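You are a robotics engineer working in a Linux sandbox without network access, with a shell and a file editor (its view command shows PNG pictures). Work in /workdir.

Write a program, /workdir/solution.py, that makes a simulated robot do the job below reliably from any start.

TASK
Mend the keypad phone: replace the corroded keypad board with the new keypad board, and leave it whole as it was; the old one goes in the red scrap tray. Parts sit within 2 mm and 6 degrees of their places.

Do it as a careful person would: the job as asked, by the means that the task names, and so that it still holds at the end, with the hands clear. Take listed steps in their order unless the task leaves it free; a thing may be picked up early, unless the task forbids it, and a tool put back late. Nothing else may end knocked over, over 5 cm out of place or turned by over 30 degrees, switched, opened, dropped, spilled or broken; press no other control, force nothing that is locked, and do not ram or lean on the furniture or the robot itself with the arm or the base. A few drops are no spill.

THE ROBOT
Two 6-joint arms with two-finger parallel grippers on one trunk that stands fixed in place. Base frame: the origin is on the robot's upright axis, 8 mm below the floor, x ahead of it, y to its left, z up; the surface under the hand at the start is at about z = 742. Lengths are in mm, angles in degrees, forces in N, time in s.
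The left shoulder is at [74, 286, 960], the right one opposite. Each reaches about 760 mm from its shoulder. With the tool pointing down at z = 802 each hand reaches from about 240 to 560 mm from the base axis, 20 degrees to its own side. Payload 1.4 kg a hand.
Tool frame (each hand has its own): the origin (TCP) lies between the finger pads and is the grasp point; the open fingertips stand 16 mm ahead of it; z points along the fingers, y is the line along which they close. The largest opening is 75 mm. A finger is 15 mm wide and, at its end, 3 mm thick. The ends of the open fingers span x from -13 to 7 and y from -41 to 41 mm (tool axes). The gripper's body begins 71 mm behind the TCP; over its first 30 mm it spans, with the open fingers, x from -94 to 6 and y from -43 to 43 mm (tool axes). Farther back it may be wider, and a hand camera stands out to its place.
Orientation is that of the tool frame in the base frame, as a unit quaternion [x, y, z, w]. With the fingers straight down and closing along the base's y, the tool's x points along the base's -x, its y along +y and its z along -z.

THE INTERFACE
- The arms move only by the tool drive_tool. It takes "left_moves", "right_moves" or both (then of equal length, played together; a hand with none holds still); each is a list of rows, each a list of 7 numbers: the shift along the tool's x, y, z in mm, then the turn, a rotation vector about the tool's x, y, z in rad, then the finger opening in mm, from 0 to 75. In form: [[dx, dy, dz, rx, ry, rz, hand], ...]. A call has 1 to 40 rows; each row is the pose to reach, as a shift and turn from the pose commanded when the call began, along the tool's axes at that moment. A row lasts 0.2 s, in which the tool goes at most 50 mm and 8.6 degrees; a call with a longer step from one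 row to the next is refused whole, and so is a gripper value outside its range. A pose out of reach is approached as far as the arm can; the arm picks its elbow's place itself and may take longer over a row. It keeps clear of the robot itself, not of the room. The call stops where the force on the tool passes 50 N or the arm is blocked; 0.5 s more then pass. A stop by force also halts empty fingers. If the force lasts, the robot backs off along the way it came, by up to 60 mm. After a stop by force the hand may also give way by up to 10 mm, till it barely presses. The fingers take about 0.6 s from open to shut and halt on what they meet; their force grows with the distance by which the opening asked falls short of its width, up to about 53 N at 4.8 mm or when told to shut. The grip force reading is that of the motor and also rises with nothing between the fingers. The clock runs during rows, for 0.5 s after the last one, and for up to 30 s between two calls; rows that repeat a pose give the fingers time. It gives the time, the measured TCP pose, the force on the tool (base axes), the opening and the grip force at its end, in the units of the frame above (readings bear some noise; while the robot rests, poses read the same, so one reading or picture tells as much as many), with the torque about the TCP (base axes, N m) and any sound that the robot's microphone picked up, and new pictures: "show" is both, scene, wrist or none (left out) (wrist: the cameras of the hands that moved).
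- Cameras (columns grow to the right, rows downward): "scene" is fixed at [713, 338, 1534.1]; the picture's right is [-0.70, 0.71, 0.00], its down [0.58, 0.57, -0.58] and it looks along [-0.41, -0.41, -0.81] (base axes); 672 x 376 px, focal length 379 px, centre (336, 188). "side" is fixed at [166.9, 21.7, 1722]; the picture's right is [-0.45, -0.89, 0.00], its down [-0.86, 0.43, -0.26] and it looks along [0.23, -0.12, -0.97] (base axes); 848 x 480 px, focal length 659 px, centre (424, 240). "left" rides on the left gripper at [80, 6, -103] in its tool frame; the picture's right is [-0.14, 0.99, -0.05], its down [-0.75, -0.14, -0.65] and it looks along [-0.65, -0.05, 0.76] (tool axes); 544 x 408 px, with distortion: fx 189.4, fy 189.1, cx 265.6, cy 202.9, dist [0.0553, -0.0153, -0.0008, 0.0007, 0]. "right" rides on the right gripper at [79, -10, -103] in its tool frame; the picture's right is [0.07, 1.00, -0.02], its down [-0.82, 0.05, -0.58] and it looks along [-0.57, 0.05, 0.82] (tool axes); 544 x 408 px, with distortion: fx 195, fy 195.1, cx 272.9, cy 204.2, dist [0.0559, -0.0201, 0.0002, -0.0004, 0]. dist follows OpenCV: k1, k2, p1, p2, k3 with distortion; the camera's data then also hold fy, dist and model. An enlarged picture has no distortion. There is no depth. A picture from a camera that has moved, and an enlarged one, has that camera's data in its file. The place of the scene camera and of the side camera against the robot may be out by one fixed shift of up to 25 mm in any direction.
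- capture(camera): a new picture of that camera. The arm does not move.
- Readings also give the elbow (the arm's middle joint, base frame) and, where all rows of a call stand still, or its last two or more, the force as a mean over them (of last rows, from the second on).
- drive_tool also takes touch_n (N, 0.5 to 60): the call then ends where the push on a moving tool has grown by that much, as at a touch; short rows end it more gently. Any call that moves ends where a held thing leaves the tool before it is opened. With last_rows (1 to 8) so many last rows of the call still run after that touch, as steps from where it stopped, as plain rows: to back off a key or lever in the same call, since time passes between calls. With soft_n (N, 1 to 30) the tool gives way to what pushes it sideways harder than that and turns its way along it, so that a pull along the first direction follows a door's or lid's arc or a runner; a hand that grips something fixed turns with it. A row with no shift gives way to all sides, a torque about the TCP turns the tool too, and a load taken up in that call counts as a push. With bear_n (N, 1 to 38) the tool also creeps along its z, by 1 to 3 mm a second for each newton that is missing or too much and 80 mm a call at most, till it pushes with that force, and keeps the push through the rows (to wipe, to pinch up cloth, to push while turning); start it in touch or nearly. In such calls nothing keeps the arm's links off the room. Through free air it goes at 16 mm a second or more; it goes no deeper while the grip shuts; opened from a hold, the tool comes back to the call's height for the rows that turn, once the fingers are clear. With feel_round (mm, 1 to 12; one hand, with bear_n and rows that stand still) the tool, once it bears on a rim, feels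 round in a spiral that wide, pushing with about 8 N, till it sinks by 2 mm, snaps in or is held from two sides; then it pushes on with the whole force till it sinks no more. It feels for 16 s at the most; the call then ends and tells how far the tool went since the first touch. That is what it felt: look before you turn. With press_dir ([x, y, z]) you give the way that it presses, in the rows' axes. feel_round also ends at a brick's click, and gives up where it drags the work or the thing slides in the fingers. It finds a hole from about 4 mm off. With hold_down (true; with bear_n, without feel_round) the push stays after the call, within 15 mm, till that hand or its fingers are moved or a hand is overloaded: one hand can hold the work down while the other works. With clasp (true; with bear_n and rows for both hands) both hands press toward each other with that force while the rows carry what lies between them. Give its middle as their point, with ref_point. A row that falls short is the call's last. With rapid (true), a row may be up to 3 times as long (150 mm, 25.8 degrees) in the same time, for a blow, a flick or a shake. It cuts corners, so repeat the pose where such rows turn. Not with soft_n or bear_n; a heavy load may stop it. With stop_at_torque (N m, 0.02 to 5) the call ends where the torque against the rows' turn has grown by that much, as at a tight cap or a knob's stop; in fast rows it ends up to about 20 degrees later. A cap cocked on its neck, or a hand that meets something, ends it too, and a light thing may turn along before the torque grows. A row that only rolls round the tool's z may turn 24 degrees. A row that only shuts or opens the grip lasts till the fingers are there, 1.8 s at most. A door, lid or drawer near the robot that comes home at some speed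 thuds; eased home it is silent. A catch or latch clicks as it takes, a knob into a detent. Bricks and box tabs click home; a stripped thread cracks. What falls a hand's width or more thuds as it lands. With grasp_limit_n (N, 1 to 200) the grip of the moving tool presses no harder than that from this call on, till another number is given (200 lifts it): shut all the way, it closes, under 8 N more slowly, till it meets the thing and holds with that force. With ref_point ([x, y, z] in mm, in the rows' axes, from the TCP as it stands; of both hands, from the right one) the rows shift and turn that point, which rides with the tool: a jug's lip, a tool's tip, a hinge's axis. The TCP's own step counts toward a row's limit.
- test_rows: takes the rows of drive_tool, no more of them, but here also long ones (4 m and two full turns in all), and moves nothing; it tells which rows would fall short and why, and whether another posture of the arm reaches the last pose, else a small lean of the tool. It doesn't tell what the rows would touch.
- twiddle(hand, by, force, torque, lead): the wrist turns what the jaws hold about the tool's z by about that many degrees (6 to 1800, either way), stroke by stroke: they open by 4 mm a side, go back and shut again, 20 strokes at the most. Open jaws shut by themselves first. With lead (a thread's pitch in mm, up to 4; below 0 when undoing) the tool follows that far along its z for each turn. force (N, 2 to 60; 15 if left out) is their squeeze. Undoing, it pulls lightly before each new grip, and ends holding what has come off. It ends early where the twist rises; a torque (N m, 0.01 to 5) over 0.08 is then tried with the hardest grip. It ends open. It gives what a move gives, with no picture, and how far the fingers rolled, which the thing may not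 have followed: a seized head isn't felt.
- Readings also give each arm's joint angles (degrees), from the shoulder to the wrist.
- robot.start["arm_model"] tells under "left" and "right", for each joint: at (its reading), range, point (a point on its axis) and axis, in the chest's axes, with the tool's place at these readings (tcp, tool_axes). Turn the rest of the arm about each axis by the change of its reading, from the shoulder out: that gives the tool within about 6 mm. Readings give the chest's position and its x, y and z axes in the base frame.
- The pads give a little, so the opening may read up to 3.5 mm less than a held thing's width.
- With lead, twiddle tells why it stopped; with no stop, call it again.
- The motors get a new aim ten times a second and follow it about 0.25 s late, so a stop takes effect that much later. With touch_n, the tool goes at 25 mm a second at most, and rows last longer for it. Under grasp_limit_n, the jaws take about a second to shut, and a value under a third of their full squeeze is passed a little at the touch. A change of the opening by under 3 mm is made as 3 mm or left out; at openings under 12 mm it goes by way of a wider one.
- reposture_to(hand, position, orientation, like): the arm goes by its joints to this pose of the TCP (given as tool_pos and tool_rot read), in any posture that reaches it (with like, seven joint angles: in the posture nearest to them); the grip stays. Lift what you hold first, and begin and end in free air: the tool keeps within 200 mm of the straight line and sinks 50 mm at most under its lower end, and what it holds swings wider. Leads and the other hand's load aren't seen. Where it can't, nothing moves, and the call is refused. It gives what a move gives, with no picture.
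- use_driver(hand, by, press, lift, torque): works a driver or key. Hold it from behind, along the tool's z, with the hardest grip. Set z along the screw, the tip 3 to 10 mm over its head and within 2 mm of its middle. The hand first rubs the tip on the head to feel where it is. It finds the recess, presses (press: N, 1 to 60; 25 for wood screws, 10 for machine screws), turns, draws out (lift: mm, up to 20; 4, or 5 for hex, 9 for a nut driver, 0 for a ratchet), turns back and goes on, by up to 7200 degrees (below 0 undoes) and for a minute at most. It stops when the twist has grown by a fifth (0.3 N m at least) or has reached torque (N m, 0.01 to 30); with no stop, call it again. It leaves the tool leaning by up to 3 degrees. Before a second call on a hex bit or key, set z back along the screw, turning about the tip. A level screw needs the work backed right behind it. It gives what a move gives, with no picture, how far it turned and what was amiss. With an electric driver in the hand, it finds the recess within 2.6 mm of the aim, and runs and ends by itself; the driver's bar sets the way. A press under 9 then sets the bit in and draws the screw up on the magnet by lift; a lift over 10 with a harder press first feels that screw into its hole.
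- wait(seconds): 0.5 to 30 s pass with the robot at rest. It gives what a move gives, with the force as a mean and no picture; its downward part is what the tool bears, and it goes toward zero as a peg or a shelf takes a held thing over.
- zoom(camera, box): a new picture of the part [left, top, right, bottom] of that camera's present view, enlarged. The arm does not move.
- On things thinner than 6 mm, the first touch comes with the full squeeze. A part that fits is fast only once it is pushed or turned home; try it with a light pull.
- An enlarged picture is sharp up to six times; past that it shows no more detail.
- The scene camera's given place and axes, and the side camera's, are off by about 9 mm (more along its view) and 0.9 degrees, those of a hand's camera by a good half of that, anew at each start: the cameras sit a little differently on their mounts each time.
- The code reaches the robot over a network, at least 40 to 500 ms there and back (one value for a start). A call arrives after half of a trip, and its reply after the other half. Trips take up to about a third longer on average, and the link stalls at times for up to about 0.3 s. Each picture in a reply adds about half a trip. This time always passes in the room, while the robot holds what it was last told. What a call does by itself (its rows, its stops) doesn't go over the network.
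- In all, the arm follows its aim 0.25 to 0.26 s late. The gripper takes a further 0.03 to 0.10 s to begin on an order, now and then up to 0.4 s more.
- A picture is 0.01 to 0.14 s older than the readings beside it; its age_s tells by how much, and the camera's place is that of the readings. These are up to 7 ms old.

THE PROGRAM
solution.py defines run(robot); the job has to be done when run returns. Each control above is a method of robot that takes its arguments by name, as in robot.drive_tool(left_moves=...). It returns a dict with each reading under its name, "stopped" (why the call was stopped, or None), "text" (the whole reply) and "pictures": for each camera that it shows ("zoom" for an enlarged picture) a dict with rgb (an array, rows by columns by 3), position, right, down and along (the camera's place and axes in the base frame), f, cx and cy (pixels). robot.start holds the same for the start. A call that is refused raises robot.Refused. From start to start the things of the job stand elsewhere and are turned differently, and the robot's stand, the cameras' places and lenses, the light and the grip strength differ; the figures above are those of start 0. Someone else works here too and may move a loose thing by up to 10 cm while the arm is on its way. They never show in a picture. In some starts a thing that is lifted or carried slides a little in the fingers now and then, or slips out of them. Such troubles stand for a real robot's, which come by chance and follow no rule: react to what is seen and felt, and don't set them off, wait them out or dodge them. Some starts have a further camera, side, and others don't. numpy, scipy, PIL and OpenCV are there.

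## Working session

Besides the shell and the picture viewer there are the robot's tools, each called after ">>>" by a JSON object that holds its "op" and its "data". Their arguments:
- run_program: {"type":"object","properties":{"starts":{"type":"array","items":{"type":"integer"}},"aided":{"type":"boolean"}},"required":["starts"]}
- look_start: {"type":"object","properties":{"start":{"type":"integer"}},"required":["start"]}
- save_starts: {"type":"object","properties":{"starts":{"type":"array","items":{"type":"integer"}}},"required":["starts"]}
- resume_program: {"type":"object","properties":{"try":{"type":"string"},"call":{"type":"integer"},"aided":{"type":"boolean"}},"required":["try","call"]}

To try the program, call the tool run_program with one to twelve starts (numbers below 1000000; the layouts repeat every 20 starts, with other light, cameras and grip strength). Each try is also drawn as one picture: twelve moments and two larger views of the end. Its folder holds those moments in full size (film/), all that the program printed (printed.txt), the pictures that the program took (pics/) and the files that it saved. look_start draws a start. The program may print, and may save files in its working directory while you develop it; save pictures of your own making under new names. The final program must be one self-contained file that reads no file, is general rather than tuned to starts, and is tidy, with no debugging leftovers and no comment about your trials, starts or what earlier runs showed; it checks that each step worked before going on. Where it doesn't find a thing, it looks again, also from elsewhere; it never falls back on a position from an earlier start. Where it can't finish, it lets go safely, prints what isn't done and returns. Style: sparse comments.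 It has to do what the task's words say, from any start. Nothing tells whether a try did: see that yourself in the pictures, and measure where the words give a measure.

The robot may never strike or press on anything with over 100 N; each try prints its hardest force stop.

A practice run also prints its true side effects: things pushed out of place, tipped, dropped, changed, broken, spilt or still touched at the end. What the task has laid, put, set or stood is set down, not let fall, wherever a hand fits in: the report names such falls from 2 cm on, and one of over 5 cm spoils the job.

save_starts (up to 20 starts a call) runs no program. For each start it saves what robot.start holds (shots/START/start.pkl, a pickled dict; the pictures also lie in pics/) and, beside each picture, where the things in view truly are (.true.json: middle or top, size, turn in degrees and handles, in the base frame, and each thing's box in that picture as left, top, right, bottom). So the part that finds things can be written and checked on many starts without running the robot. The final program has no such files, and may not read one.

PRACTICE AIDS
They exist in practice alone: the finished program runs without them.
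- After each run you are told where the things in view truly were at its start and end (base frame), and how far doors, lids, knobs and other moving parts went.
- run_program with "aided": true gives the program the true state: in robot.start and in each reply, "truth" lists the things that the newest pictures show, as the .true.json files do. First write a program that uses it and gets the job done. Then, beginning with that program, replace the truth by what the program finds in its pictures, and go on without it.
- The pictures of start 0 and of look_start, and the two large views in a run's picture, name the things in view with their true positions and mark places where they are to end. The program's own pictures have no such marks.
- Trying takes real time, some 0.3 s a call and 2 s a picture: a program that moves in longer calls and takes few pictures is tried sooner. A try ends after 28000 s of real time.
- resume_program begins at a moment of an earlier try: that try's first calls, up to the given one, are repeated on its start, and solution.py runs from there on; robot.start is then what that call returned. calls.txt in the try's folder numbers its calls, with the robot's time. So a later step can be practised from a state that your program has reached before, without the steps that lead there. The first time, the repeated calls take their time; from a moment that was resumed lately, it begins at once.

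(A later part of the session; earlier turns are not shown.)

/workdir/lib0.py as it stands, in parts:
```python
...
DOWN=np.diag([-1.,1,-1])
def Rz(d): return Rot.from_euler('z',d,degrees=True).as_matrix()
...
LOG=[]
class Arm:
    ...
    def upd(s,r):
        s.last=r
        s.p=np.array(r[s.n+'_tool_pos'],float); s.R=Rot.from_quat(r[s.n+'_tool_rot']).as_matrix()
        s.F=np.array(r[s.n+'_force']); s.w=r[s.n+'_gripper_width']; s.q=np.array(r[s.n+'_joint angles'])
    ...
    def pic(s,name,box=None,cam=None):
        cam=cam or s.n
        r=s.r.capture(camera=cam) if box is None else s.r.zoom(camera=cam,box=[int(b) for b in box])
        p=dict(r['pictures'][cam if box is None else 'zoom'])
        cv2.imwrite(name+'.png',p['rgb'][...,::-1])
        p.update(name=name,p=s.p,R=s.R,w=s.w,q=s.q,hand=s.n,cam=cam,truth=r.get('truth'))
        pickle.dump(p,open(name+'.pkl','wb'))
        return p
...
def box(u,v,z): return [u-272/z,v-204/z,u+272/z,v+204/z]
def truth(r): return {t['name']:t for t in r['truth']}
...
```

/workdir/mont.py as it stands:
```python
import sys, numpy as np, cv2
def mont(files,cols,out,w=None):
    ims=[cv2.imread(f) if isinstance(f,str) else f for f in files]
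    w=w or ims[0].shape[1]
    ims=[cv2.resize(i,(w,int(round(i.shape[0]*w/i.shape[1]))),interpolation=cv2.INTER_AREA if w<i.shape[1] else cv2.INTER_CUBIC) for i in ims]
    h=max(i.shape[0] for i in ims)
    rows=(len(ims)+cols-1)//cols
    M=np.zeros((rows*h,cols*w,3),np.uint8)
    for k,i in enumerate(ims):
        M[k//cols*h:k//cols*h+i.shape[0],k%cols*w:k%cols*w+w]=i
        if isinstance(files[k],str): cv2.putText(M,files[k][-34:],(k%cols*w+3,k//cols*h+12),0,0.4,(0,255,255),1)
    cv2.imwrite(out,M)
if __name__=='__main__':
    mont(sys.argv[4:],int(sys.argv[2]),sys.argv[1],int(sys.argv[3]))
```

View /workdir/view/a.png

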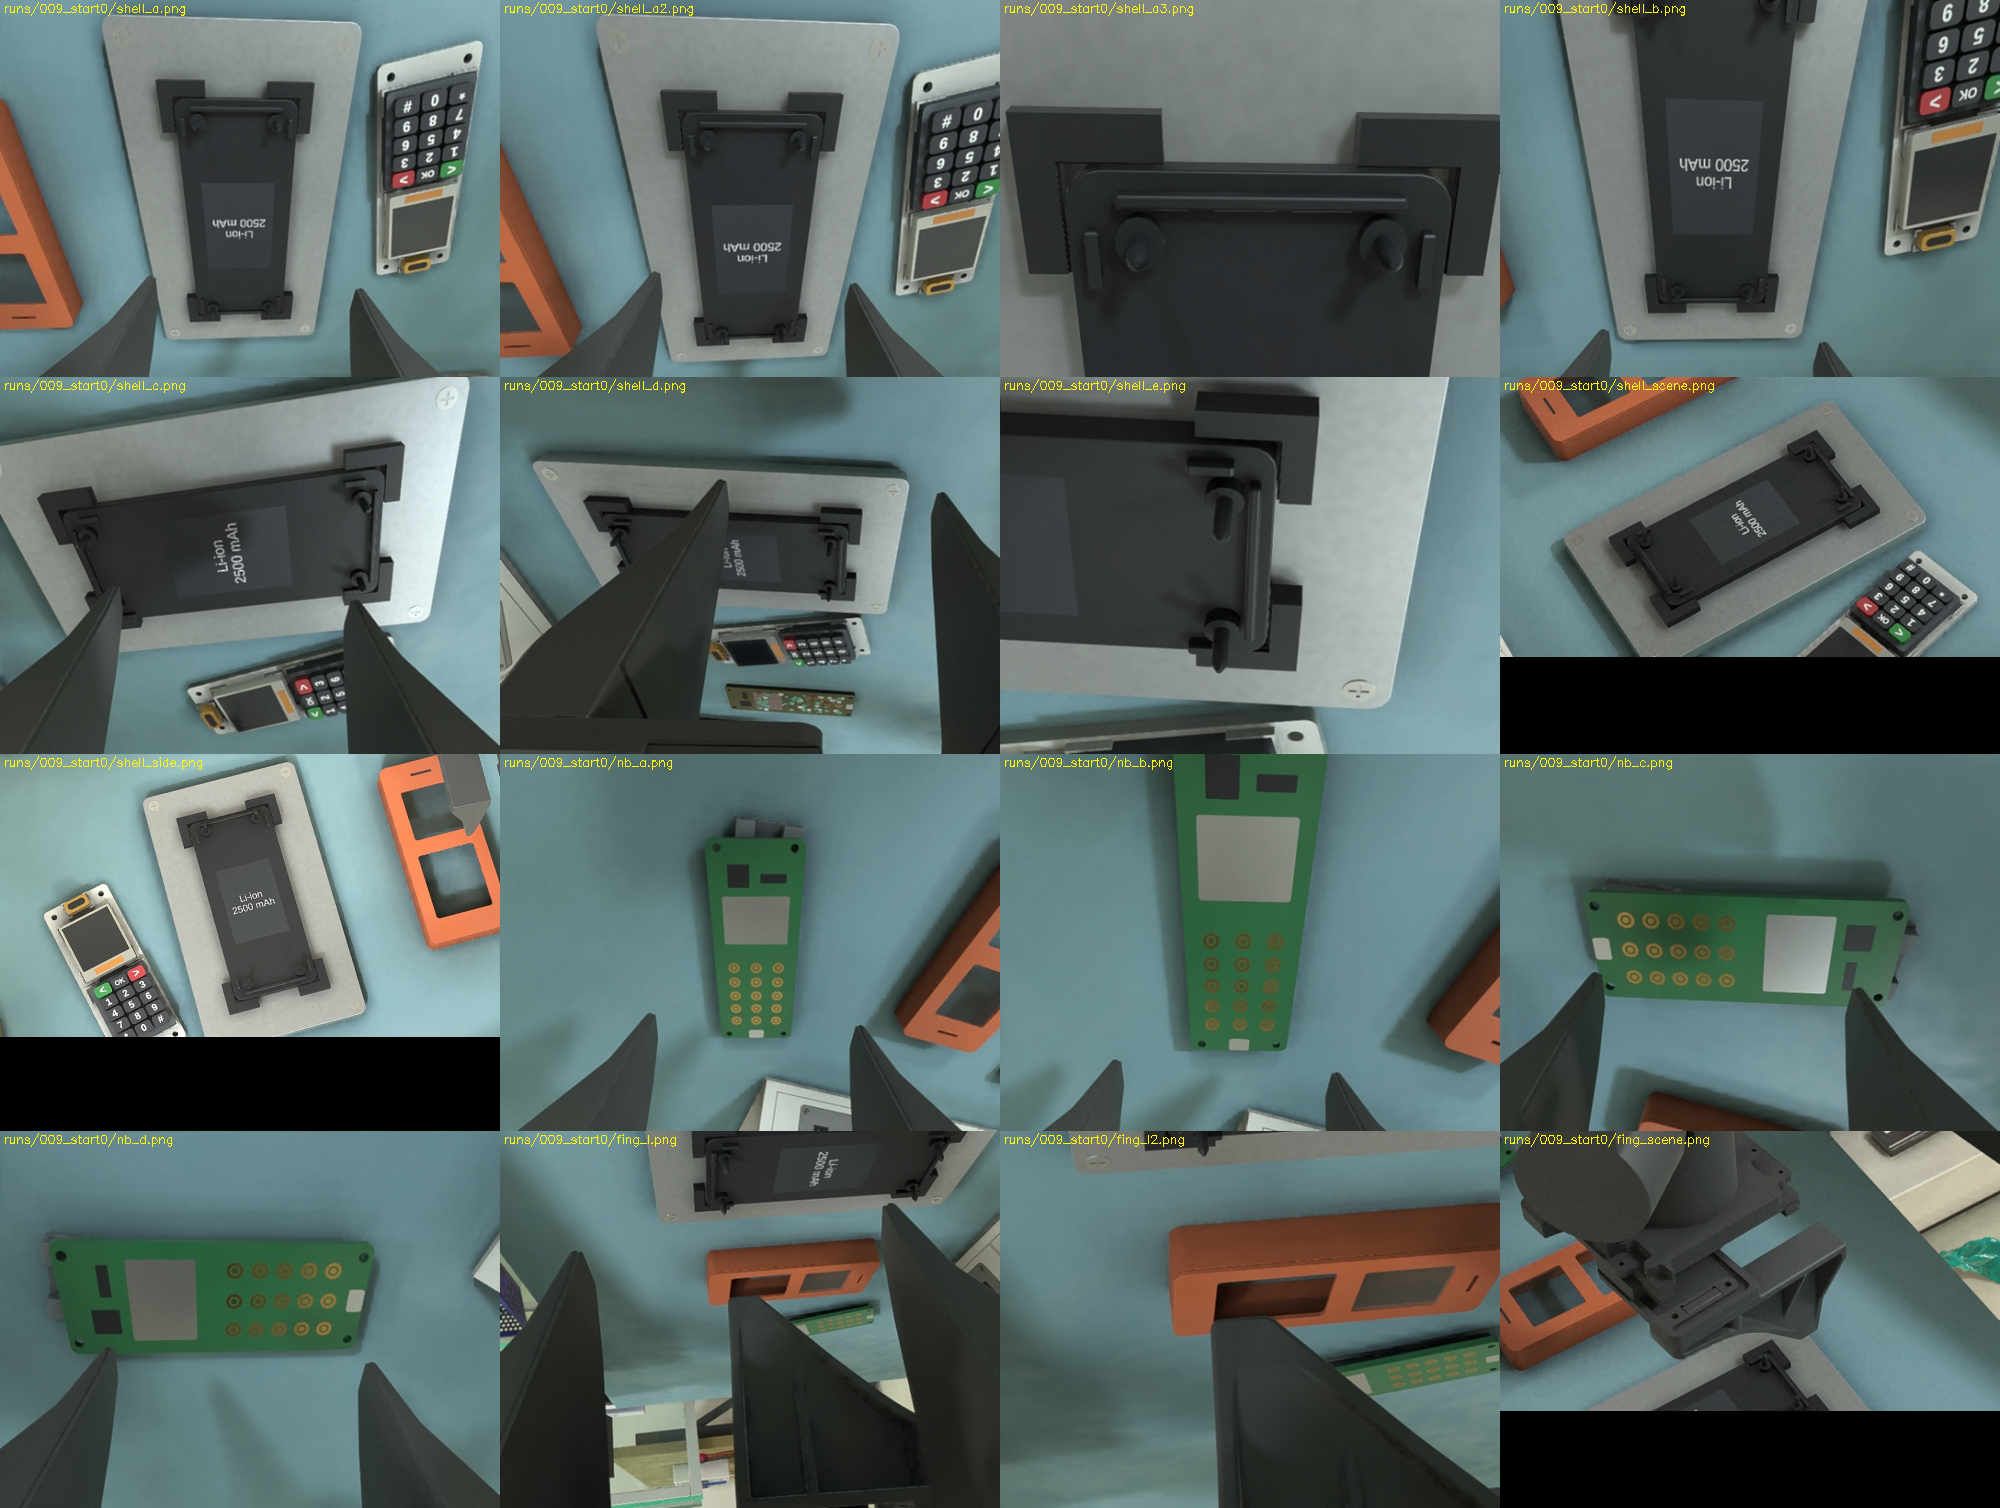

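>>> {"op": "save_starts", "data": {"starts": [20,21,22,23,24,25,26,27,28,29,30,31,32,33,34,35,36,37,38,39]}}

```text
shots/20: start.pkl, pics/000_scene.true.json, pics/000_right.true.json, pics/000_left.true.json, pics/000_side.true.json
shots/21: start.pkl, pics/000_scene.true.json, pics/000_right.true.json, pics/000_left.true.json, pics/000_side.true.json
shots/22: start.pkl, pics/000_scene.true.json, pics/000_right.true.json, pics/000_left.true.json, pics/000_side.true.json
shots/23: start.pkl, pics/000_scene.true.json, pics/000_right.true.json, pics/000_left.true.json, pics/000_side.true.json
shots/24: start.pkl, pics/000_scene.true.json, pics/000_right.true.json, pics/000_left.true.json, pics/000_side.true.json
shots/25: start.pkl, pics/000_scene.true.json, pics/000_right.true.json, pics/000_left.true.json, pics/000_side.true.json
shots/26: start.pkl, pics/000_scene.true.json, pics/000_right.true.json, pics/000_left.true.json, pics/000_side.true.json
shots/27: start.pkl, pics/000_scene.true.json, pics/000_right.true.json, pics/000_left.true.json, pics/000_side.true.json
shots/28: start.pkl, pics/000_scene.true.json, pics/000_right.true.json, pics/000_left.true.json, pics/000_side.true.json
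shots/29: start.pkl, pics/000_scene.true.json, pics/000_right.true.json, pics/000_left.true.json, pics/000_side.true.json
shots/30: start.pkl, pics/000_scene.true.json, pics/000_right.true.json, pics/000_left.true.json, pics/000_side.true.json
shots/31: start.pkl, pics/000_scene.true.json, pics/000_right.true.json, pics/000_left.true.json, pics/000_side.true.json
shots/32: start.pkl, pics/000_scene.true.json, pics/000_right.true.json, pics/000_left.true.json, pics/000_side.true.json
shots/33: start.pkl, pics/000_scene.true.json, pics/000_right.true.json, pics/000_left.true.json, pics/000_side.true.json
shots/34: start.pkl, pics/000_scene.true.json, pics/000_right.true.json, pics/000_left.true.json, pics/000_side.true.json
shots/35: start.pkl, pics/000_scene.true.json, pics/000_right.true.json, pics/000_left.true.json, pics/000_side.true.json
shots/36: start.pkl, pics/000_scene.true.json, pics/000_right.true.json, pics/000_left.true.json, pics/000_side.true.json
shots/37: start.pkl, pics/000_scene.true.json, pics/000_right.true.json, pics/000_left.true.json, pics/000_side.true.json
shots/38: start.pkl, pics/000_scene.true.json, pics/000_right.true.json, pics/000_left.true.json, pics/000_side.true.json
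shots/39: start.pkl, pics/000_scene.true.json, pics/000_right.true.json, pics/000_left.true.json, pics/000_side.true.json
```

```bash
cd /workdir
cat > bev.py <<'E'
import numpy as np, cv2, pickle, json, glob, sys
from mont import mont
def T(s):
    T={}
    for f in glob.glob(f'shots/{s}/pics/*.true.json'):
        for t in json.load(open(f))['things']: T[t['name']]=t
    return T
def proj(c,P):
    d=P-c['position']; z=d@c['along']; x=d@c['right']/z; y=d@c['down']/z
    if 'dist' in c:
        k=c['dist']; r=x*x+y*y; g=1+k[0]*r+k[1]*r*r; g=np.where(r>3.3,100,g); x=x*g;y=y*g
    return np.where(z>0,c['cx']+c['f']*x,-9), c['cy']+c.get('fy',c['f'])*y
if __name__=='__main__':
  ims=[]
  for s in range(20,40):
    t=T(s); t0=T(s-20); st=pickle.load(open(f'shots/{s}/start.pkl','rb'))
    print(s,list(st['pictures'])[3:],[(k[:4],t[k]['centre'][:2],t[k]['yaw'],t0[k]['centre'][:2],t0[k]['yaw']) for k in ('orange front cover','new keypad board','red scrap tray') if k in t and k in t0], set(t)-set(T(0)), t['orange front cover']['size'])
    z=t['leaflet']['foot_top_z'][0]
    X,Y=np.meshgrid(np.arange(800,50,-3.),np.arange(700,-750,-3.),indexing='ij')
    c=st['pictures']['scene']; u,v=proj(c,np.stack([X,Y,X*0+z],-1))
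    ims.append(cv2.remap(c['rgb'][...,::-1].copy(),u.astype('f'),v.astype('f'),1))
  mont(ims,4,'view/a.png')
E
python3 bev.py | sed 's/\.0//g'
```

```text
20 ['side'] [('oran', [398, -104], -101, [398, -104], -101), ('new ', [394, -358], 97, [394, -358], 97), ('red ', [499, 174], -106, [499, 174], -106)] set() [53, 121, 19]
21 ['side'] [('oran', [393, 7], -91, [393, 7], -91), ('new ', [455, -299], -54, [455, -299], -54), ('red ', [437, 322], -70, [437, 322], -70)] set() [52, 116, 18]
22 ['side'] [('oran', [345, -42], -91, [345, -42], -91), ('new ', [523, -307], 98, [523, -307], 98), ('red ', [461, 188], -106, [461, 188], -106)] set() [51, 115, 18]
23 ['side'] [('oran', [409, 87], -85, [410, 87], -85), ('new ', [573, -173], 90, [573, -173], 90), ('red ', [501, 401], -107, [501, 401], -107)] set() [52, 118, 19]
24 ['side'] [('oran', [292, -72], -95, [292, -72], -95), ('new ', [321, -403], -95, [321, -403], -95), ('red ', [400, 220], -148, [400, 220], -148)] set() [52, 117, 19]
25 ['side'] [('oran', [479, -67], -79, [479, -67], -79), ('new ', [520, -190], -75, [520, -190], -75), ('red ', [517, 303], -95, [517, 303], -95)] set() [50, 113, 18]Traceback (most recent call last):
  File "/workdir/bev.py", line 18, in <module>
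    z=t['leaflet']['foot_top_z'][0]
      ~^^^^^^^^^^^
KeyError: 'leaflet'
```

View /workdir/view/a.png

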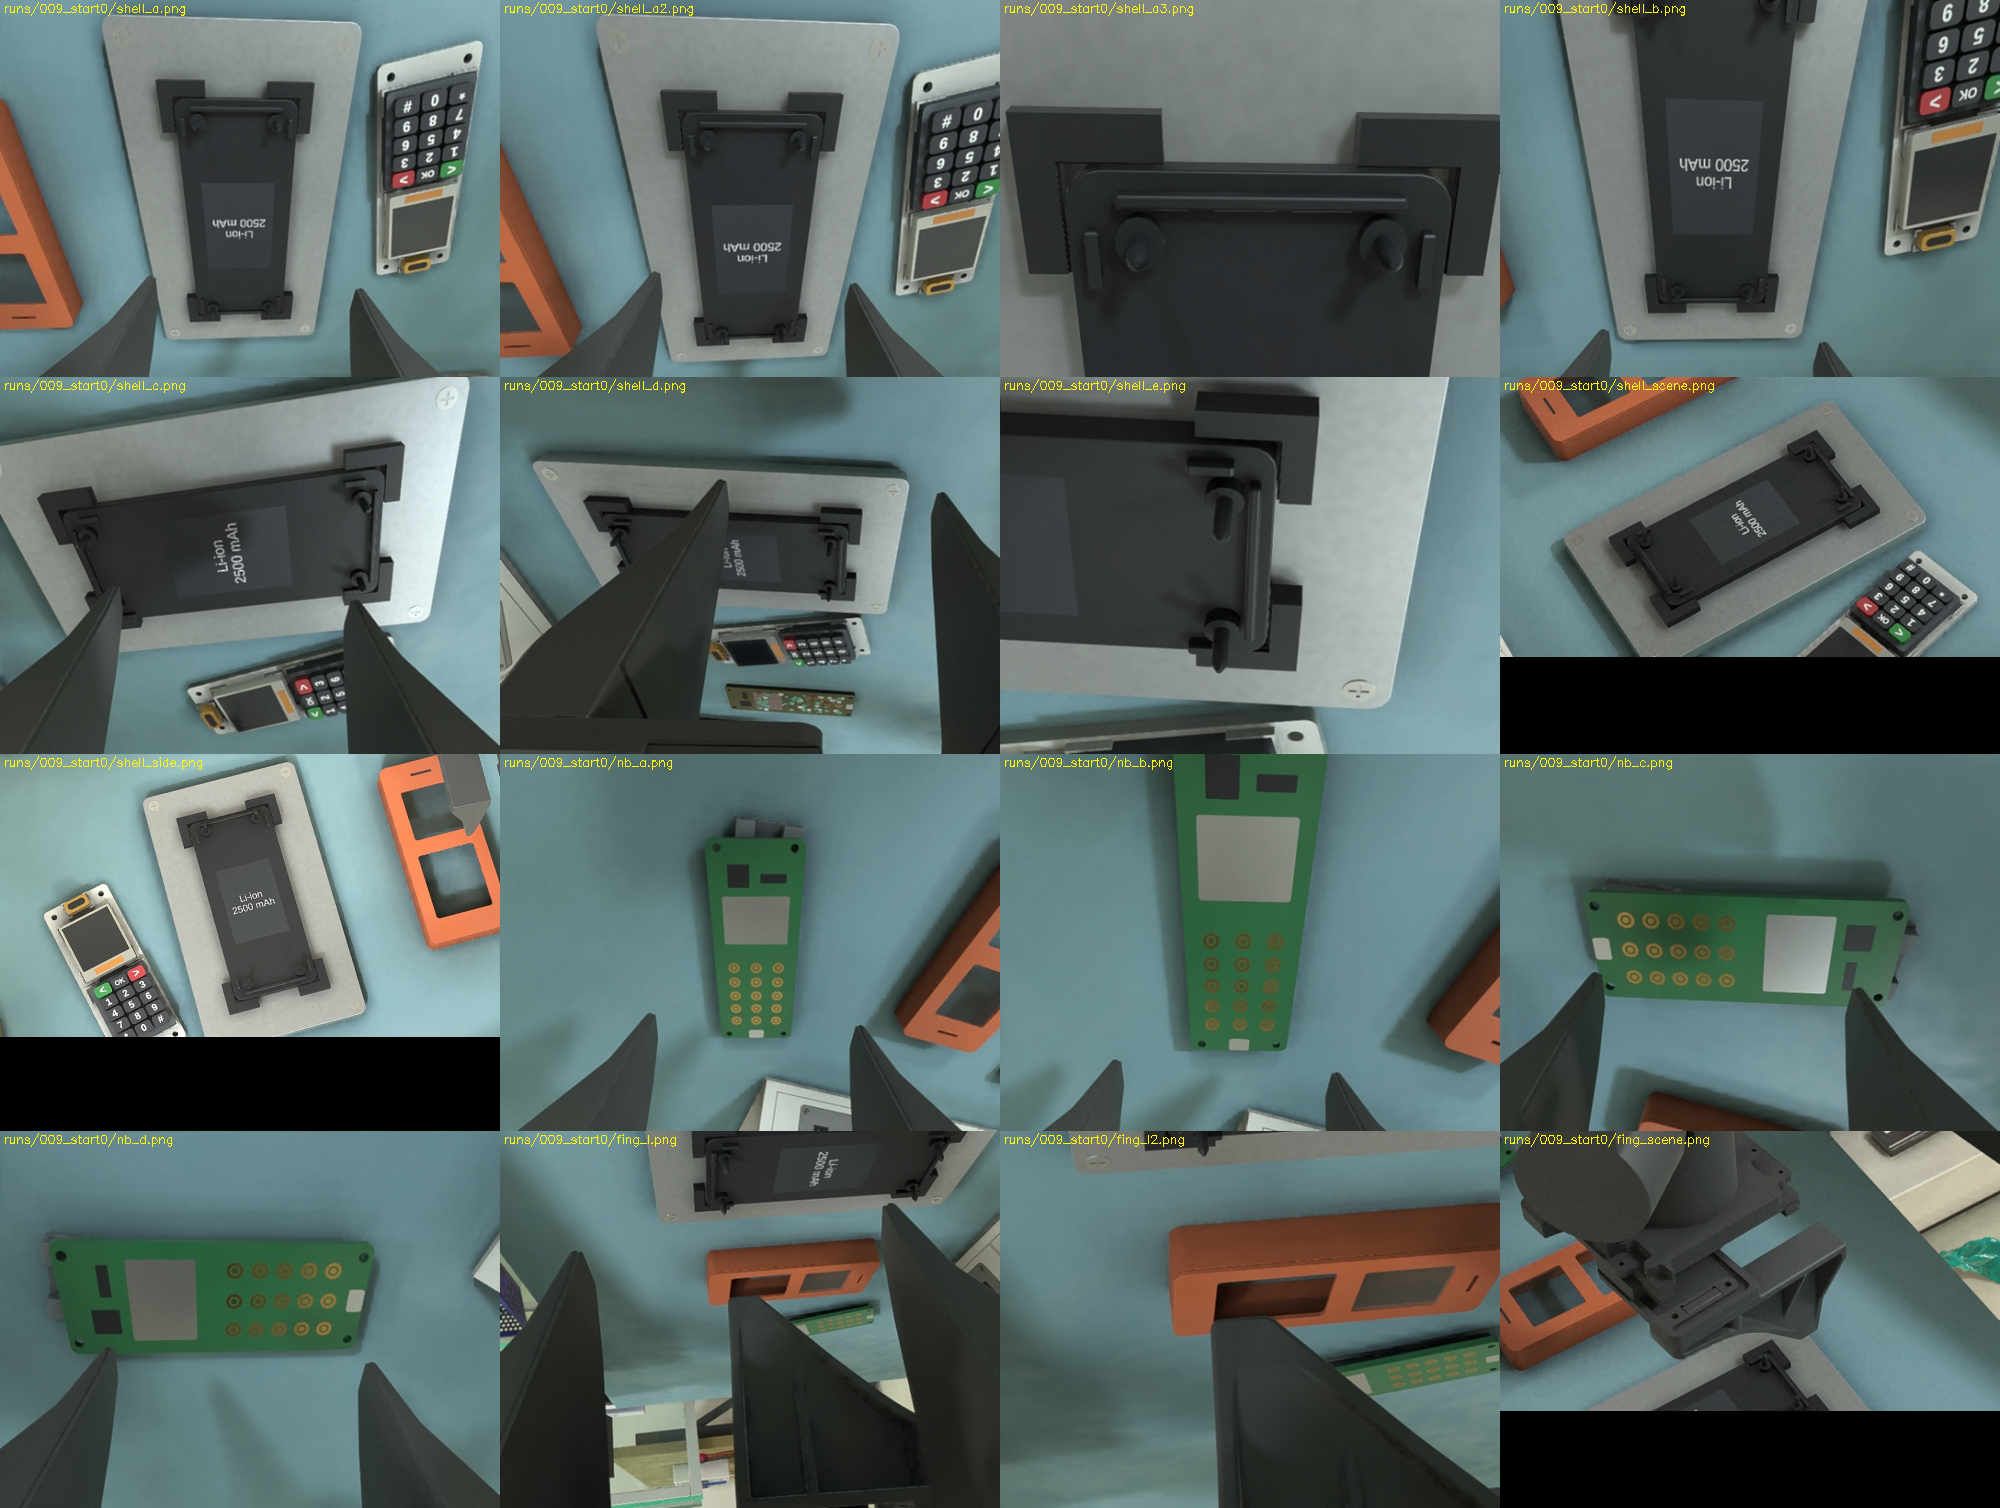

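```bash
cd /workdir; rm view/a.png; sed -i "s/z=t\['leaflet'\]\['foot_top_z'\]\[0\]/z=t0['leaflet']['foot_top_z'][0]/; s/^    print(s,list.*/    print(s,len(st['pictures']),set(t)-set(T(0)),end='; ')/" bev.py; python3 bev.py
cat > kin.py <<'E'
import numpy as np, pickle, glob
from scipy.spatial.transform import Rotation as Rot
np.set_printoptions(precision=2, suppress=True, linewidth=160)
class Kin:
    def __init__(s,start,n):
        m=start['arm_model'][n]; k=[0,1,3,4,5,6]
        A=np.array(start['chest axes']); c=np.array(start['chest position'])
        s.q0=np.radians(m['at'])[k]; s.pt=np.array(m['point'])[k]@A+c; s.ax=np.array(m['axis'])[k]@A
        s.ax/=np.linalg.norm(s.ax,axis=1)[:,None]
        s.T0=np.eye(4); s.T0[:3,:3]=Rot.from_matrix((np.array(m['tool_axes'])@A).T).as_matrix(); s.T0[:3,3]=np.array(m['tcp'])@A+c
    def fk(s,q):
        T=np.eye(4); P=[];X=[]
        for i in range(6):
            P.append(T[:3,:3]@s.pt[i]+T[:3,3]); X.append(T[:3,:3]@s.ax[i])
            E=np.eye(4); E[:3,:3]=Rot.from_rotvec(s.ax[i]*(q[i]-s.q0[i])).as_matrix(); E[:3,3]=s.pt[i]-E[:3,:3]@s.pt[i]; T=T@E
        T=T@s.T0; X=np.array(X)
        return T,np.vstack([np.cross(X,T[:3,3]-np.array(P)).T,X.T])
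    def ik(s,T,q):
        q=q.copy()
        for i in range(30):
            C,J=s.fk(q); e=np.r_[T[:3,3]-C[:3,3],Rot.from_matrix(T[:3,:3]@C[:3,:3].T).as_rotvec()]
            d=np.linalg.solve(J,e); q+=d*min(1,.3/max(1e-9,abs(d).max()))
            if abs(d).max()<1e-7:break
        return q
E
python3 - <<'E'
from kin import *
st=pickle.load(open('shots/0/start.pkl','rb')); K=Kin(st,'right')
for f in sorted(glob.glob('runs/009_start0/[ns]*_[a-d].pkl')):
    p=pickle.load(open(f,'rb')); q=np.radians(p['q'][[0,1,3,4,5,6]]); T,J=K.fk(q)
    C=np.c_[p['right'],p['down'],p['along']]
    print(f[-12:],T[:3,3]-p['p'],Rot.from_matrix(T[:3,:3]@p['R'].T).as_rotvec(degrees=True),p['R'].T@(p['position']-p['p']),Rot.from_matrix(p['R'].T@C).as_rotvec(degrees=True),p['f'],p['cx'],p['cy'],p.get('fy'))
E
```

```text
20 4 set(); 21 4 set(); 22 4 set(); 23 4 set(); 24 4 set(); 25 4 set(); 26 4 set(); 27 4 set(); 28 4 set(); 29 4 set(); 30 4 set(); 31 4 set(); 32 4 set(); 33 4 set(); 34 4 set(); 35 4 set(); 36 4 set(); 37 4 set(); 38 4 set(); 39 4 set(); rt0/nb_a.pkl [-0.22 -0.21 -0.02] [ 0.01 -0.01 -0.11] [  78.7   -10.26 -104.63] [-28.89 -25.76  83.49] 379.1 285.3 307.0 None
rt0/nb_b.pkl [ 0.38 -0.17 -0.07] [ 0.01 -0.09 -0.02] [  77.86   -9.94 -104.29] [-28.99 -25.71  83.44] 398.6 254.0 358.9 None
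rt0/nb_c.pkl [ 0.47 -0.27  0.38] [-0.06 -0.11 -0.09] [  78.21   -9.66 -104.6 ] [-28.94 -25.76  83.5 ] 475.0 256.3 269.2 None
rt0/nb_d.pkl [ 0.54 -0.21  0.53] [-0.01  0.01 -0.11] [  78.26   -9.46 -104.89] [-28.67 -25.76  83.4 ] 475.2 270.4 266.8 None
/shell_a.pkl [ 0.17 -0.23  0.27] [-0.05 -0.02  0.02] [  77.97  -10.46 -104.75] [-28.8  -25.72  83.46] 378.9 285.3 325.6 None
/shell_b.pkl [-0.14  0.16 -0.18] [0.05 0.   0.01] [  78.14   -9.94 -104.51] [-28.93 -25.68  83.44] 398.6 240.5 384.5 None
/shell_c.pkl [-0.04 -0.04  0.46] [ 0.05 -0.01 -0.08] [  78.15   -9.03 -104.85] [-28.96 -25.58  83.34] 437.5 264.1 256.3 None
/shell_d.pkl [ 0.03 -0.02  0.09] [-0.07  0.03 -0.05] [  78.54   -9.92 -104.42] [-28.88 -25.61  83.55] 399.2 368.6 138.1 None
```

View /workdir/view/a.png

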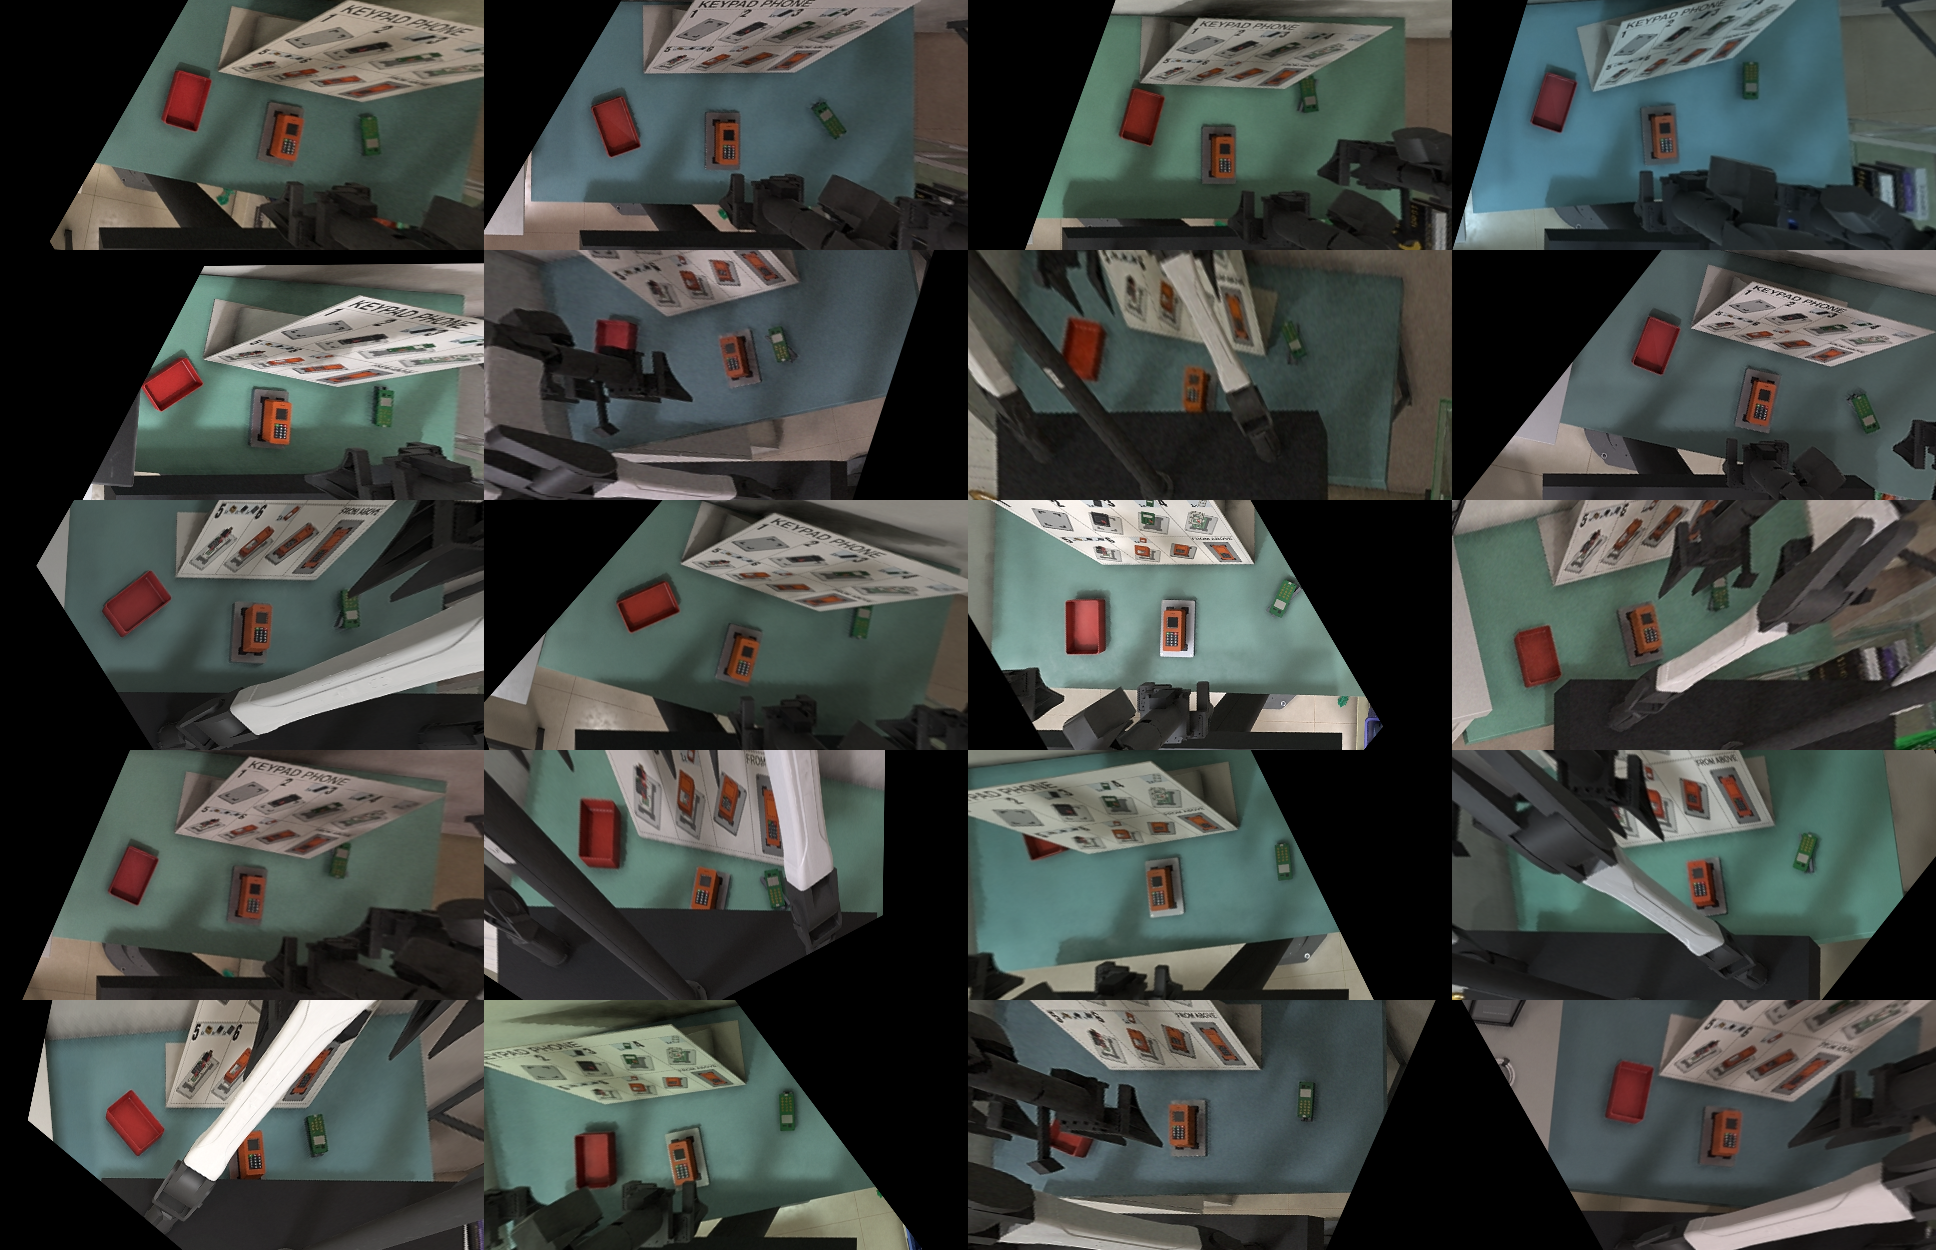

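```bash
cd /workdir; cat > lib1.py <<'E'
def pose(R,p):
    T=np.eye(4);T[:3,:3]=R;T[:3,3]=p;return T
class JArm(Arm):
    def __init__(s,robot,n):
        super().__init__(robot,n); s.K=Kin(robot.start,n); s.cmd=pose(s.R,s.p); s.qc=s.K.ik(s.cmd,s.K.q0)
    def qm(s): return s.K.ik(pose(s.R,s.p),s.qc)
    def send(s,Ts,**k):
        rows=[]
        for T in Ts:
            D=np.linalg.inv(s.cmd)@T
            rows.append([float(x) for x in (*D[:3,3],*Rot.from_matrix(D[:3,:3]).as_rotvec(),s.open)])
        r=s.r.drive_tool(**{s.n+'_moves':rows},**k); s.upd(r); s.cmd=Ts[-1]; s.qc=s.K.ik(s.cmd,s.qc); return r
    def line(s,T):
        rv=Rot.from_matrix(T[:3,:3]@s.cmd[:3,:3].T).as_rotvec(); d=T[:3,3]-s.cmd[:3,3]
        n=int(max(1,np.ceil(np.linalg.norm(d)/25),np.ceil(np.degrees(np.linalg.norm(rv))/7)))
        return s.send([pose(Rot.from_rotvec(rv*i/n).as_matrix()@s.cmd[:3,:3],s.cmd[:3,3]+d*i/n) for i in range(1,n+1)])
    def joints(s,qs,**k): return s.send([s.K.fk(q)[0] for q in qs],**k)
    def rec(s,tag):
        LOG.append(dict(tag=tag,qc=s.qc.copy(),qm=s.qm(),q=s.q,F=s.F,M=s.last[s.n+'_wrist_torque'],p=s.p,pc=s.cmd[:3,3],t=s.last['clock']))
E
cat > e6.py <<'E'
def run(robot):
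    T=truth(robot.start); c=np.array(T['orange front cover']['centre']); yaw=T['orange front cover']['yaw']+90
    R=JArm(robot,'right'); L=JArm(robot,'left')
    L.line(pose(DOWN,[300,300,950]))
    R.line(pose(Rz(yaw)@DOWN,c+[0,0,60])); R.rec('go')
    for i in range(3): R.upd(robot.wait(seconds=1)); R.rec('wait')
    q0=R.qc.copy(); sg=np.array([1,1,-1,1,1,1])
    for d in [1]*12+[-1]*24+[1]*12:
        R.joints([R.qc+np.radians(.12)*d*sg]); R.rec('ramp')
    rng=np.random.default_rng(0)
    for amp,n in ((0,1),(.5,6),(1,8),(1.6,12)):
        for i in range(8):
            q=q0+np.radians(rng.uniform(-1,1,6))
            R.joints([q]+[q+np.radians(amp)*sg*(-1)**j*(1-j/n) for j in range(n)]+[q]); R.rec(f'd{amp}')
            if amp in(0,1): R.pic(f'd{amp}_{i}',box(266,145,1.8))
    pickle.dump(LOG,open('log.pkl','wb'))
E
cat lib0.py kin.py lib1.py e6.py > solution.py
cat > an6.py <<'E'
import pickle,sys,numpy as np,cv2
np.set_printoptions(precision=2, suppress=True, linewidth=160)
def plot(series,w=330,h=260,lim=None):
    im=np.full((h,w,3),255,np.uint8); A=np.vstack(series); lo=A.min(0);hi=A.max(0)+1e-9
    for k,S in enumerate(series):
        P=(np.array(S)-lo)/(hi-lo)*[w-20,-(h-30)]+[10,h-10]; col=[(200,0,0),(0,0,200),(0,150,0)][k%3]
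        cv2.polylines(im,[P.astype('i')],0,col,1)
        for p in P: cv2.circle(im,tuple(p.astype(int)),2,col,-1)
    cv2.putText(im,f'x {lo[0]:.2f}..{hi[0]:.2f} y {lo[1]:.2f}..{hi[1]:.2f}',(3,12),0,.45,(0,0,0),1); return im
if __name__=='__main__':
  from mont import mont
  ims=[]
  for r in sys.argv[1:]:
    L=pickle.load(open(r+'/log.pkl','rb')); print(r)
    for l in L[:4]: print(l['tag'],np.degrees(l['qm']-l['qc']),l['p']-l['pc'],l['F'])
    for tag in ('d0','d0.5','d1','d1.6'):
        E=np.array([np.degrees(l['qm']-l['qc']) for l in L if l['tag']==tag]); P=np.array([l['p']-l['pc'] for l in L if l['tag']==tag])
        print(tag,E.mean(0),E.std(0),P.std(0))
    for j in range(6): ims.append(plot([np.degrees([[l['qc'][j]-L[0]['qc'][j],l['qm'][j]-L[0]['qc'][j]] for l in L if l['tag']=='ramp'])]))
  mont(ims,6,'view/a.png')
E
```

```text
(no output)
```

>>> {"op": "run_program", "data": {"starts": [0,2,4], "aided": true}}

```text
start 0: the program ran to its end; ended at 126 s after 101 calls; force stops 0; side effects: none; picture: runs/011_start0/film.png
truly, at the start (base frame, mm): new keypad board middle [394.0, -358.0, 752.0], turned 97.0 degrees; grey rubber keypad middle [374.0, -99.0, 772.0], turned -101.0 degrees; small phone display middle [420.0, -108.0, 770.0], turned -101.0 degrees; black back shell middle [398.0, -104.0, 759.0], turned -101.0 degrees; orange front cover middle [398.0, -104.0, 766.0], turned -101.0 degrees; scrap top [499.0, 174.0, 746.0], turned -106.0 degrees; narrow board rest middle [389.0, -360.0, 746.0], turned -90.0 degrees; red scrap tray middle [499.0, 174.0, 755.0], turned -106.0 degrees; leaflet middle [632.0, -152.0, 877.0], turned -102.0 degrees
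truly, at the end (base frame, mm): new keypad board middle [394.0, -358.0, 752.0], turned 97.0 degrees; grey rubber keypad middle [374.0, -99.0, 772.0], turned -101.0 degrees; small phone display middle [420.0, -108.0, 770.0], turned -101.0 degrees; black back shell middle [398.0, -104.0, 759.0], turned -101.0 degrees; orange front cover middle [398.0, -104.0, 766.0], turned -101.0 degrees; scrap top [499.0, 174.0, 746.0], turned -106.0 degrees; leaflet middle [632.0, -152.0, 877.0], turned -102.0 degrees; narrow board rest middle [389.0, -360.0, 746.0], turned -90.0 degrees; red scrap tray middle [499.0, 174.0, 755.0], turned -106.0 degrees

start 2: the program ran to its end; ended at 124 s after 101 calls; force stops 0; side effects: none; picture: runs/011_start2/film.png
truly, at the start (base frame, mm): new keypad board middle [523.0, -307.0, 746.0], turned 98.0 degrees; grey rubber keypad middle [323.0, -42.0, 764.0], turned -91.0 degrees; small phone display middle [367.0, -43.0, 763.0], turned -91.0 degrees; black back shell middle [345.0, -42.0, 753.0], turned -91.0 degrees; orange front cover middle [345.0, -42.0, 759.0], turned -91.0 degrees; scrap top [461.0, 188.0, 740.0], turned -106.0 degrees; red scrap tray middle [461.0, 188.0, 749.0], turned -106.0 degrees; leaflet middle [647.0, -30.0, 871.0], turned -93.0 degrees; narrow board rest middle [519.0, -308.0, 740.0], turned -109.0 degrees
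truly, at the end (base frame, mm): new keypad board middle [523.0, -307.0, 746.0], turned 98.0 degrees; grey rubber keypad middle [323.0, -42.0, 764.0], turned -91.0 degrees; small phone display middle [367.0, -43.0, 763.0], turned -91.0 degrees; black back shell middle [345.0, -42.0, 753.0], turned -91.0 degrees; orange front cover middle [345.0, -42.0, 759.0], turned -91.0 degrees; scrap top [461.0, 188.0, 740.0], turned -106.0 degrees; red scrap tray middle [461.0, 188.0, 749.0], turned -106.0 degrees; leaflet middle [647.0, -30.0, 871.0], turned -93.0 degrees; narrow board rest middle [519.0, -308.0, 740.0], turned -109.0 degrees

start 4: the program ran to its end; ended at 124 s after 101 calls; force stops 0; side effects: none; picture: runs/011_start4/film.png
truly, at the start (base frame, mm): new keypad board middle [321.0, -403.0, 753.0], turned -95.0 degrees; grey rubber keypad middle [269.0, -70.0, 772.0], turned -95.0 degrees; small phone display middle [314.0, -74.0, 770.0], turned -95.0 degrees; black back shell middle [292.0, -72.0, 760.0], turned -95.0 degrees; orange front cover middle [292.0, -72.0, 767.0], turned -95.0 degrees; scrap top [400.0, 220.0, 747.0], turned -148.0 degrees; leaflet middle [516.0, -99.0, 870.0], turned -102.0 degrees; narrow board rest middle [327.0, -401.0, 748.0], turned -95.0 degrees; red scrap tray middle [400.0, 220.0, 755.0], turned -148.0 degrees
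truly, at the end (base frame, mm): new keypad board middle [321.0, -403.0, 753.0], turned -95.0 degrees; grey rubber keypad middle [269.0, -70.0, 772.0], turned -95.0 degrees; small phone display middle [314.0, -74.0, 770.0], turned -95.0 degrees; black back shell middle [292.0, -72.0, 760.0], turned -95.0 degrees; orange front cover middle [292.0, -72.0, 767.0], turned -95.0 degrees; scrap top [400.0, 220.0, 747.0], turned -148.0 degrees; leaflet middle [516.0, -99.0, 870.0], turned -102.0 degrees; red scrap tray middle [400.0, 220.0, 755.0], turned -148.0 degrees; narrow board rest middle [327.0, -401.0, 748.0], turned -95.0 degrees; coiled cable middle [347.0, 634.0, 915.0]; bottom right small parts cabinet drawer middle [537.0, 644.0, 937.0], slid to 0.0 (shut 0.0, open 125.0); third right small parts cabinet drawer middle [537.0, 644.0, 1010.0], slid to 0.0 (shut 0.0, open 125.0); second right small parts cabinet drawer middle [537.0, 644.0, 1083.0], slid to 0.0 (shut 0.0, open 125.0)
truly, parts that move: bottom right small parts cabinet drawer slides from 0 (shut) to 125 (open) mm: 0 at the start, 0 to 0 on the way, 0 at the end; third right small parts cabinet drawer slides from 0 (shut) to 125 (open) mm: 0 at the start, 0 to 0 on the way, 0 at the end; second right small parts cabinet drawer slides from 0 (shut) to 125 (open) mm: 0 at the start, 0 to 0 on the way, 0 at the end
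```

```bash
cd /workdir; ls runs; python3 an6.py runs/01[0-2]*
```

```text
002_start0
003_start0
004_start0
005_start0
006_start0
007_start0
008_start0
009_start0
011_start0
011_start2
011_start4
runs/011_start0
go [-0.11 -1.09  1.16  0.16 -0.28 -0.55] [-4.5 -2.5  3.2] [-3.2 -2.2 -0.3]
wait [-0.09 -1.09  1.13  0.19 -0.28 -0.54] [-4.5 -2.4  3.3] [-2.  -0.9  1.2]
wait [-0.09 -1.09  1.13  0.19 -0.28 -0.54] [-4.5 -2.4  3.3] [-2.4 -1.5  0.2]
wait [-0.09 -1.09  1.13  0.19 -0.28 -0.54] [-4.5 -2.4  3.3] [-1.9 -1.8  0.6]
d0 [-0.18 -0.13  0.04  0.11 -0.12 -0.16] [0.2  0.5  0.48 0.32 0.37 0.25] [2.87 2.02 3.52]
d0.5 [-0.06  0.1  -0.01  0.02 -0.06  0.  ] [0.08 0.5  0.19 0.17 0.14 0.07] [1.54 1.43 3.74]
d1 [-0.02  0.19 -0.05  0.08 -0.04  0.04] [0.05 0.26 0.16 0.13 0.1  0.04] [0.98 0.7  2.26]
d1.6 [-0.02  0.11  0.07  0.04  0.03 -0.04] [0.08 0.13 0.12 0.08 0.11 0.05] [0.71 0.54 0.8 ]
runs/011_start2
go [-0.16 -0.76  0.76  0.22 -0.46 -0.58] [-3.  -2.4  2.6] [-1.6 -1.9  0. ]
wait [-0.17 -0.78  0.78  0.21 -0.46 -0.6 ] [-3.  -2.5  2.6] [-2.8 -1.3  0.1]
wait [-0.17 -0.78  0.78  0.21 -0.46 -0.6 ] [-3.  -2.5  2.6] [-1.  -2.9 -0.9]
wait [-0.17 -0.78  0.78  0.21 -0.46 -0.6 ] [-3.  -2.5  2.6] [-2.2 -2.4  0.1]
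d0 [-0.08 -0.05 -0.11  0.02 -0.08 -0.19] [0.21 0.44 0.36 0.28 0.25 0.23] [2.46 2.19 3.35]
d0.5 [-0.   -0.03  0.07  0.02  0.1   0.  ] [0.1  0.49 0.22 0.14 0.15 0.17] [1.23 1.61 3.31]
d1 [ 0.06  0.27  0.    0.02  0.09 -0.03] [0.06 0.23 0.11 0.13 0.08 0.03] [0.93 0.64 1.74]
d1.6 [ 0.03  0.18  0.1   0.04  0.04 -0.07] [0.03 0.21 0.15 0.14 0.08 0.08] [0.55 0.54 0.81]
runs/011_start4
go [-0.16 -1.07  0.15 -0.04 -0.22 -0.11] [1.5 0.8 5.3] [0.3 0.4 1.1]
wait [-0.18 -1.02  0.07  0.08 -0.3  -0.14] [1.4 0.8 5.4] [-0.3  0.6 -0.2]
wait [-0.18 -1.02  0.07  0.08 -0.3  -0.14] [1.4 0.8 5.4] [-0.3  0.2  0.1]
wait [-0.18 -1.02  0.07  0.08 -0.3  -0.14] [1.4 0.8 5.4] [ 0.1 -0.2  0.1]
d0 [-0.1  -0.01  0.11  0.05  0.02 -0.1 ] [0.16 0.42 0.47 0.24 0.29 0.35] [2.86 2.63 2.63]
d0.5 [-0.01 -0.    0.04  0.01  0.06  0.01] [0.1  0.47 0.18 0.15 0.16 0.08] [1.25 1.41 2.82]
d1 [-0.01  0.3  -0.05  0.02  0.08 -0.06] [0.08 0.21 0.08 0.07 0.08 0.08] [0.66 0.51 1.06]
d1.6 [-0.06  0.18  0.08 -0.01  0.03 -0.06] [0.04 0.09 0.15 0.12 0.05 0.08] [0.56 0.58 0.51]
```

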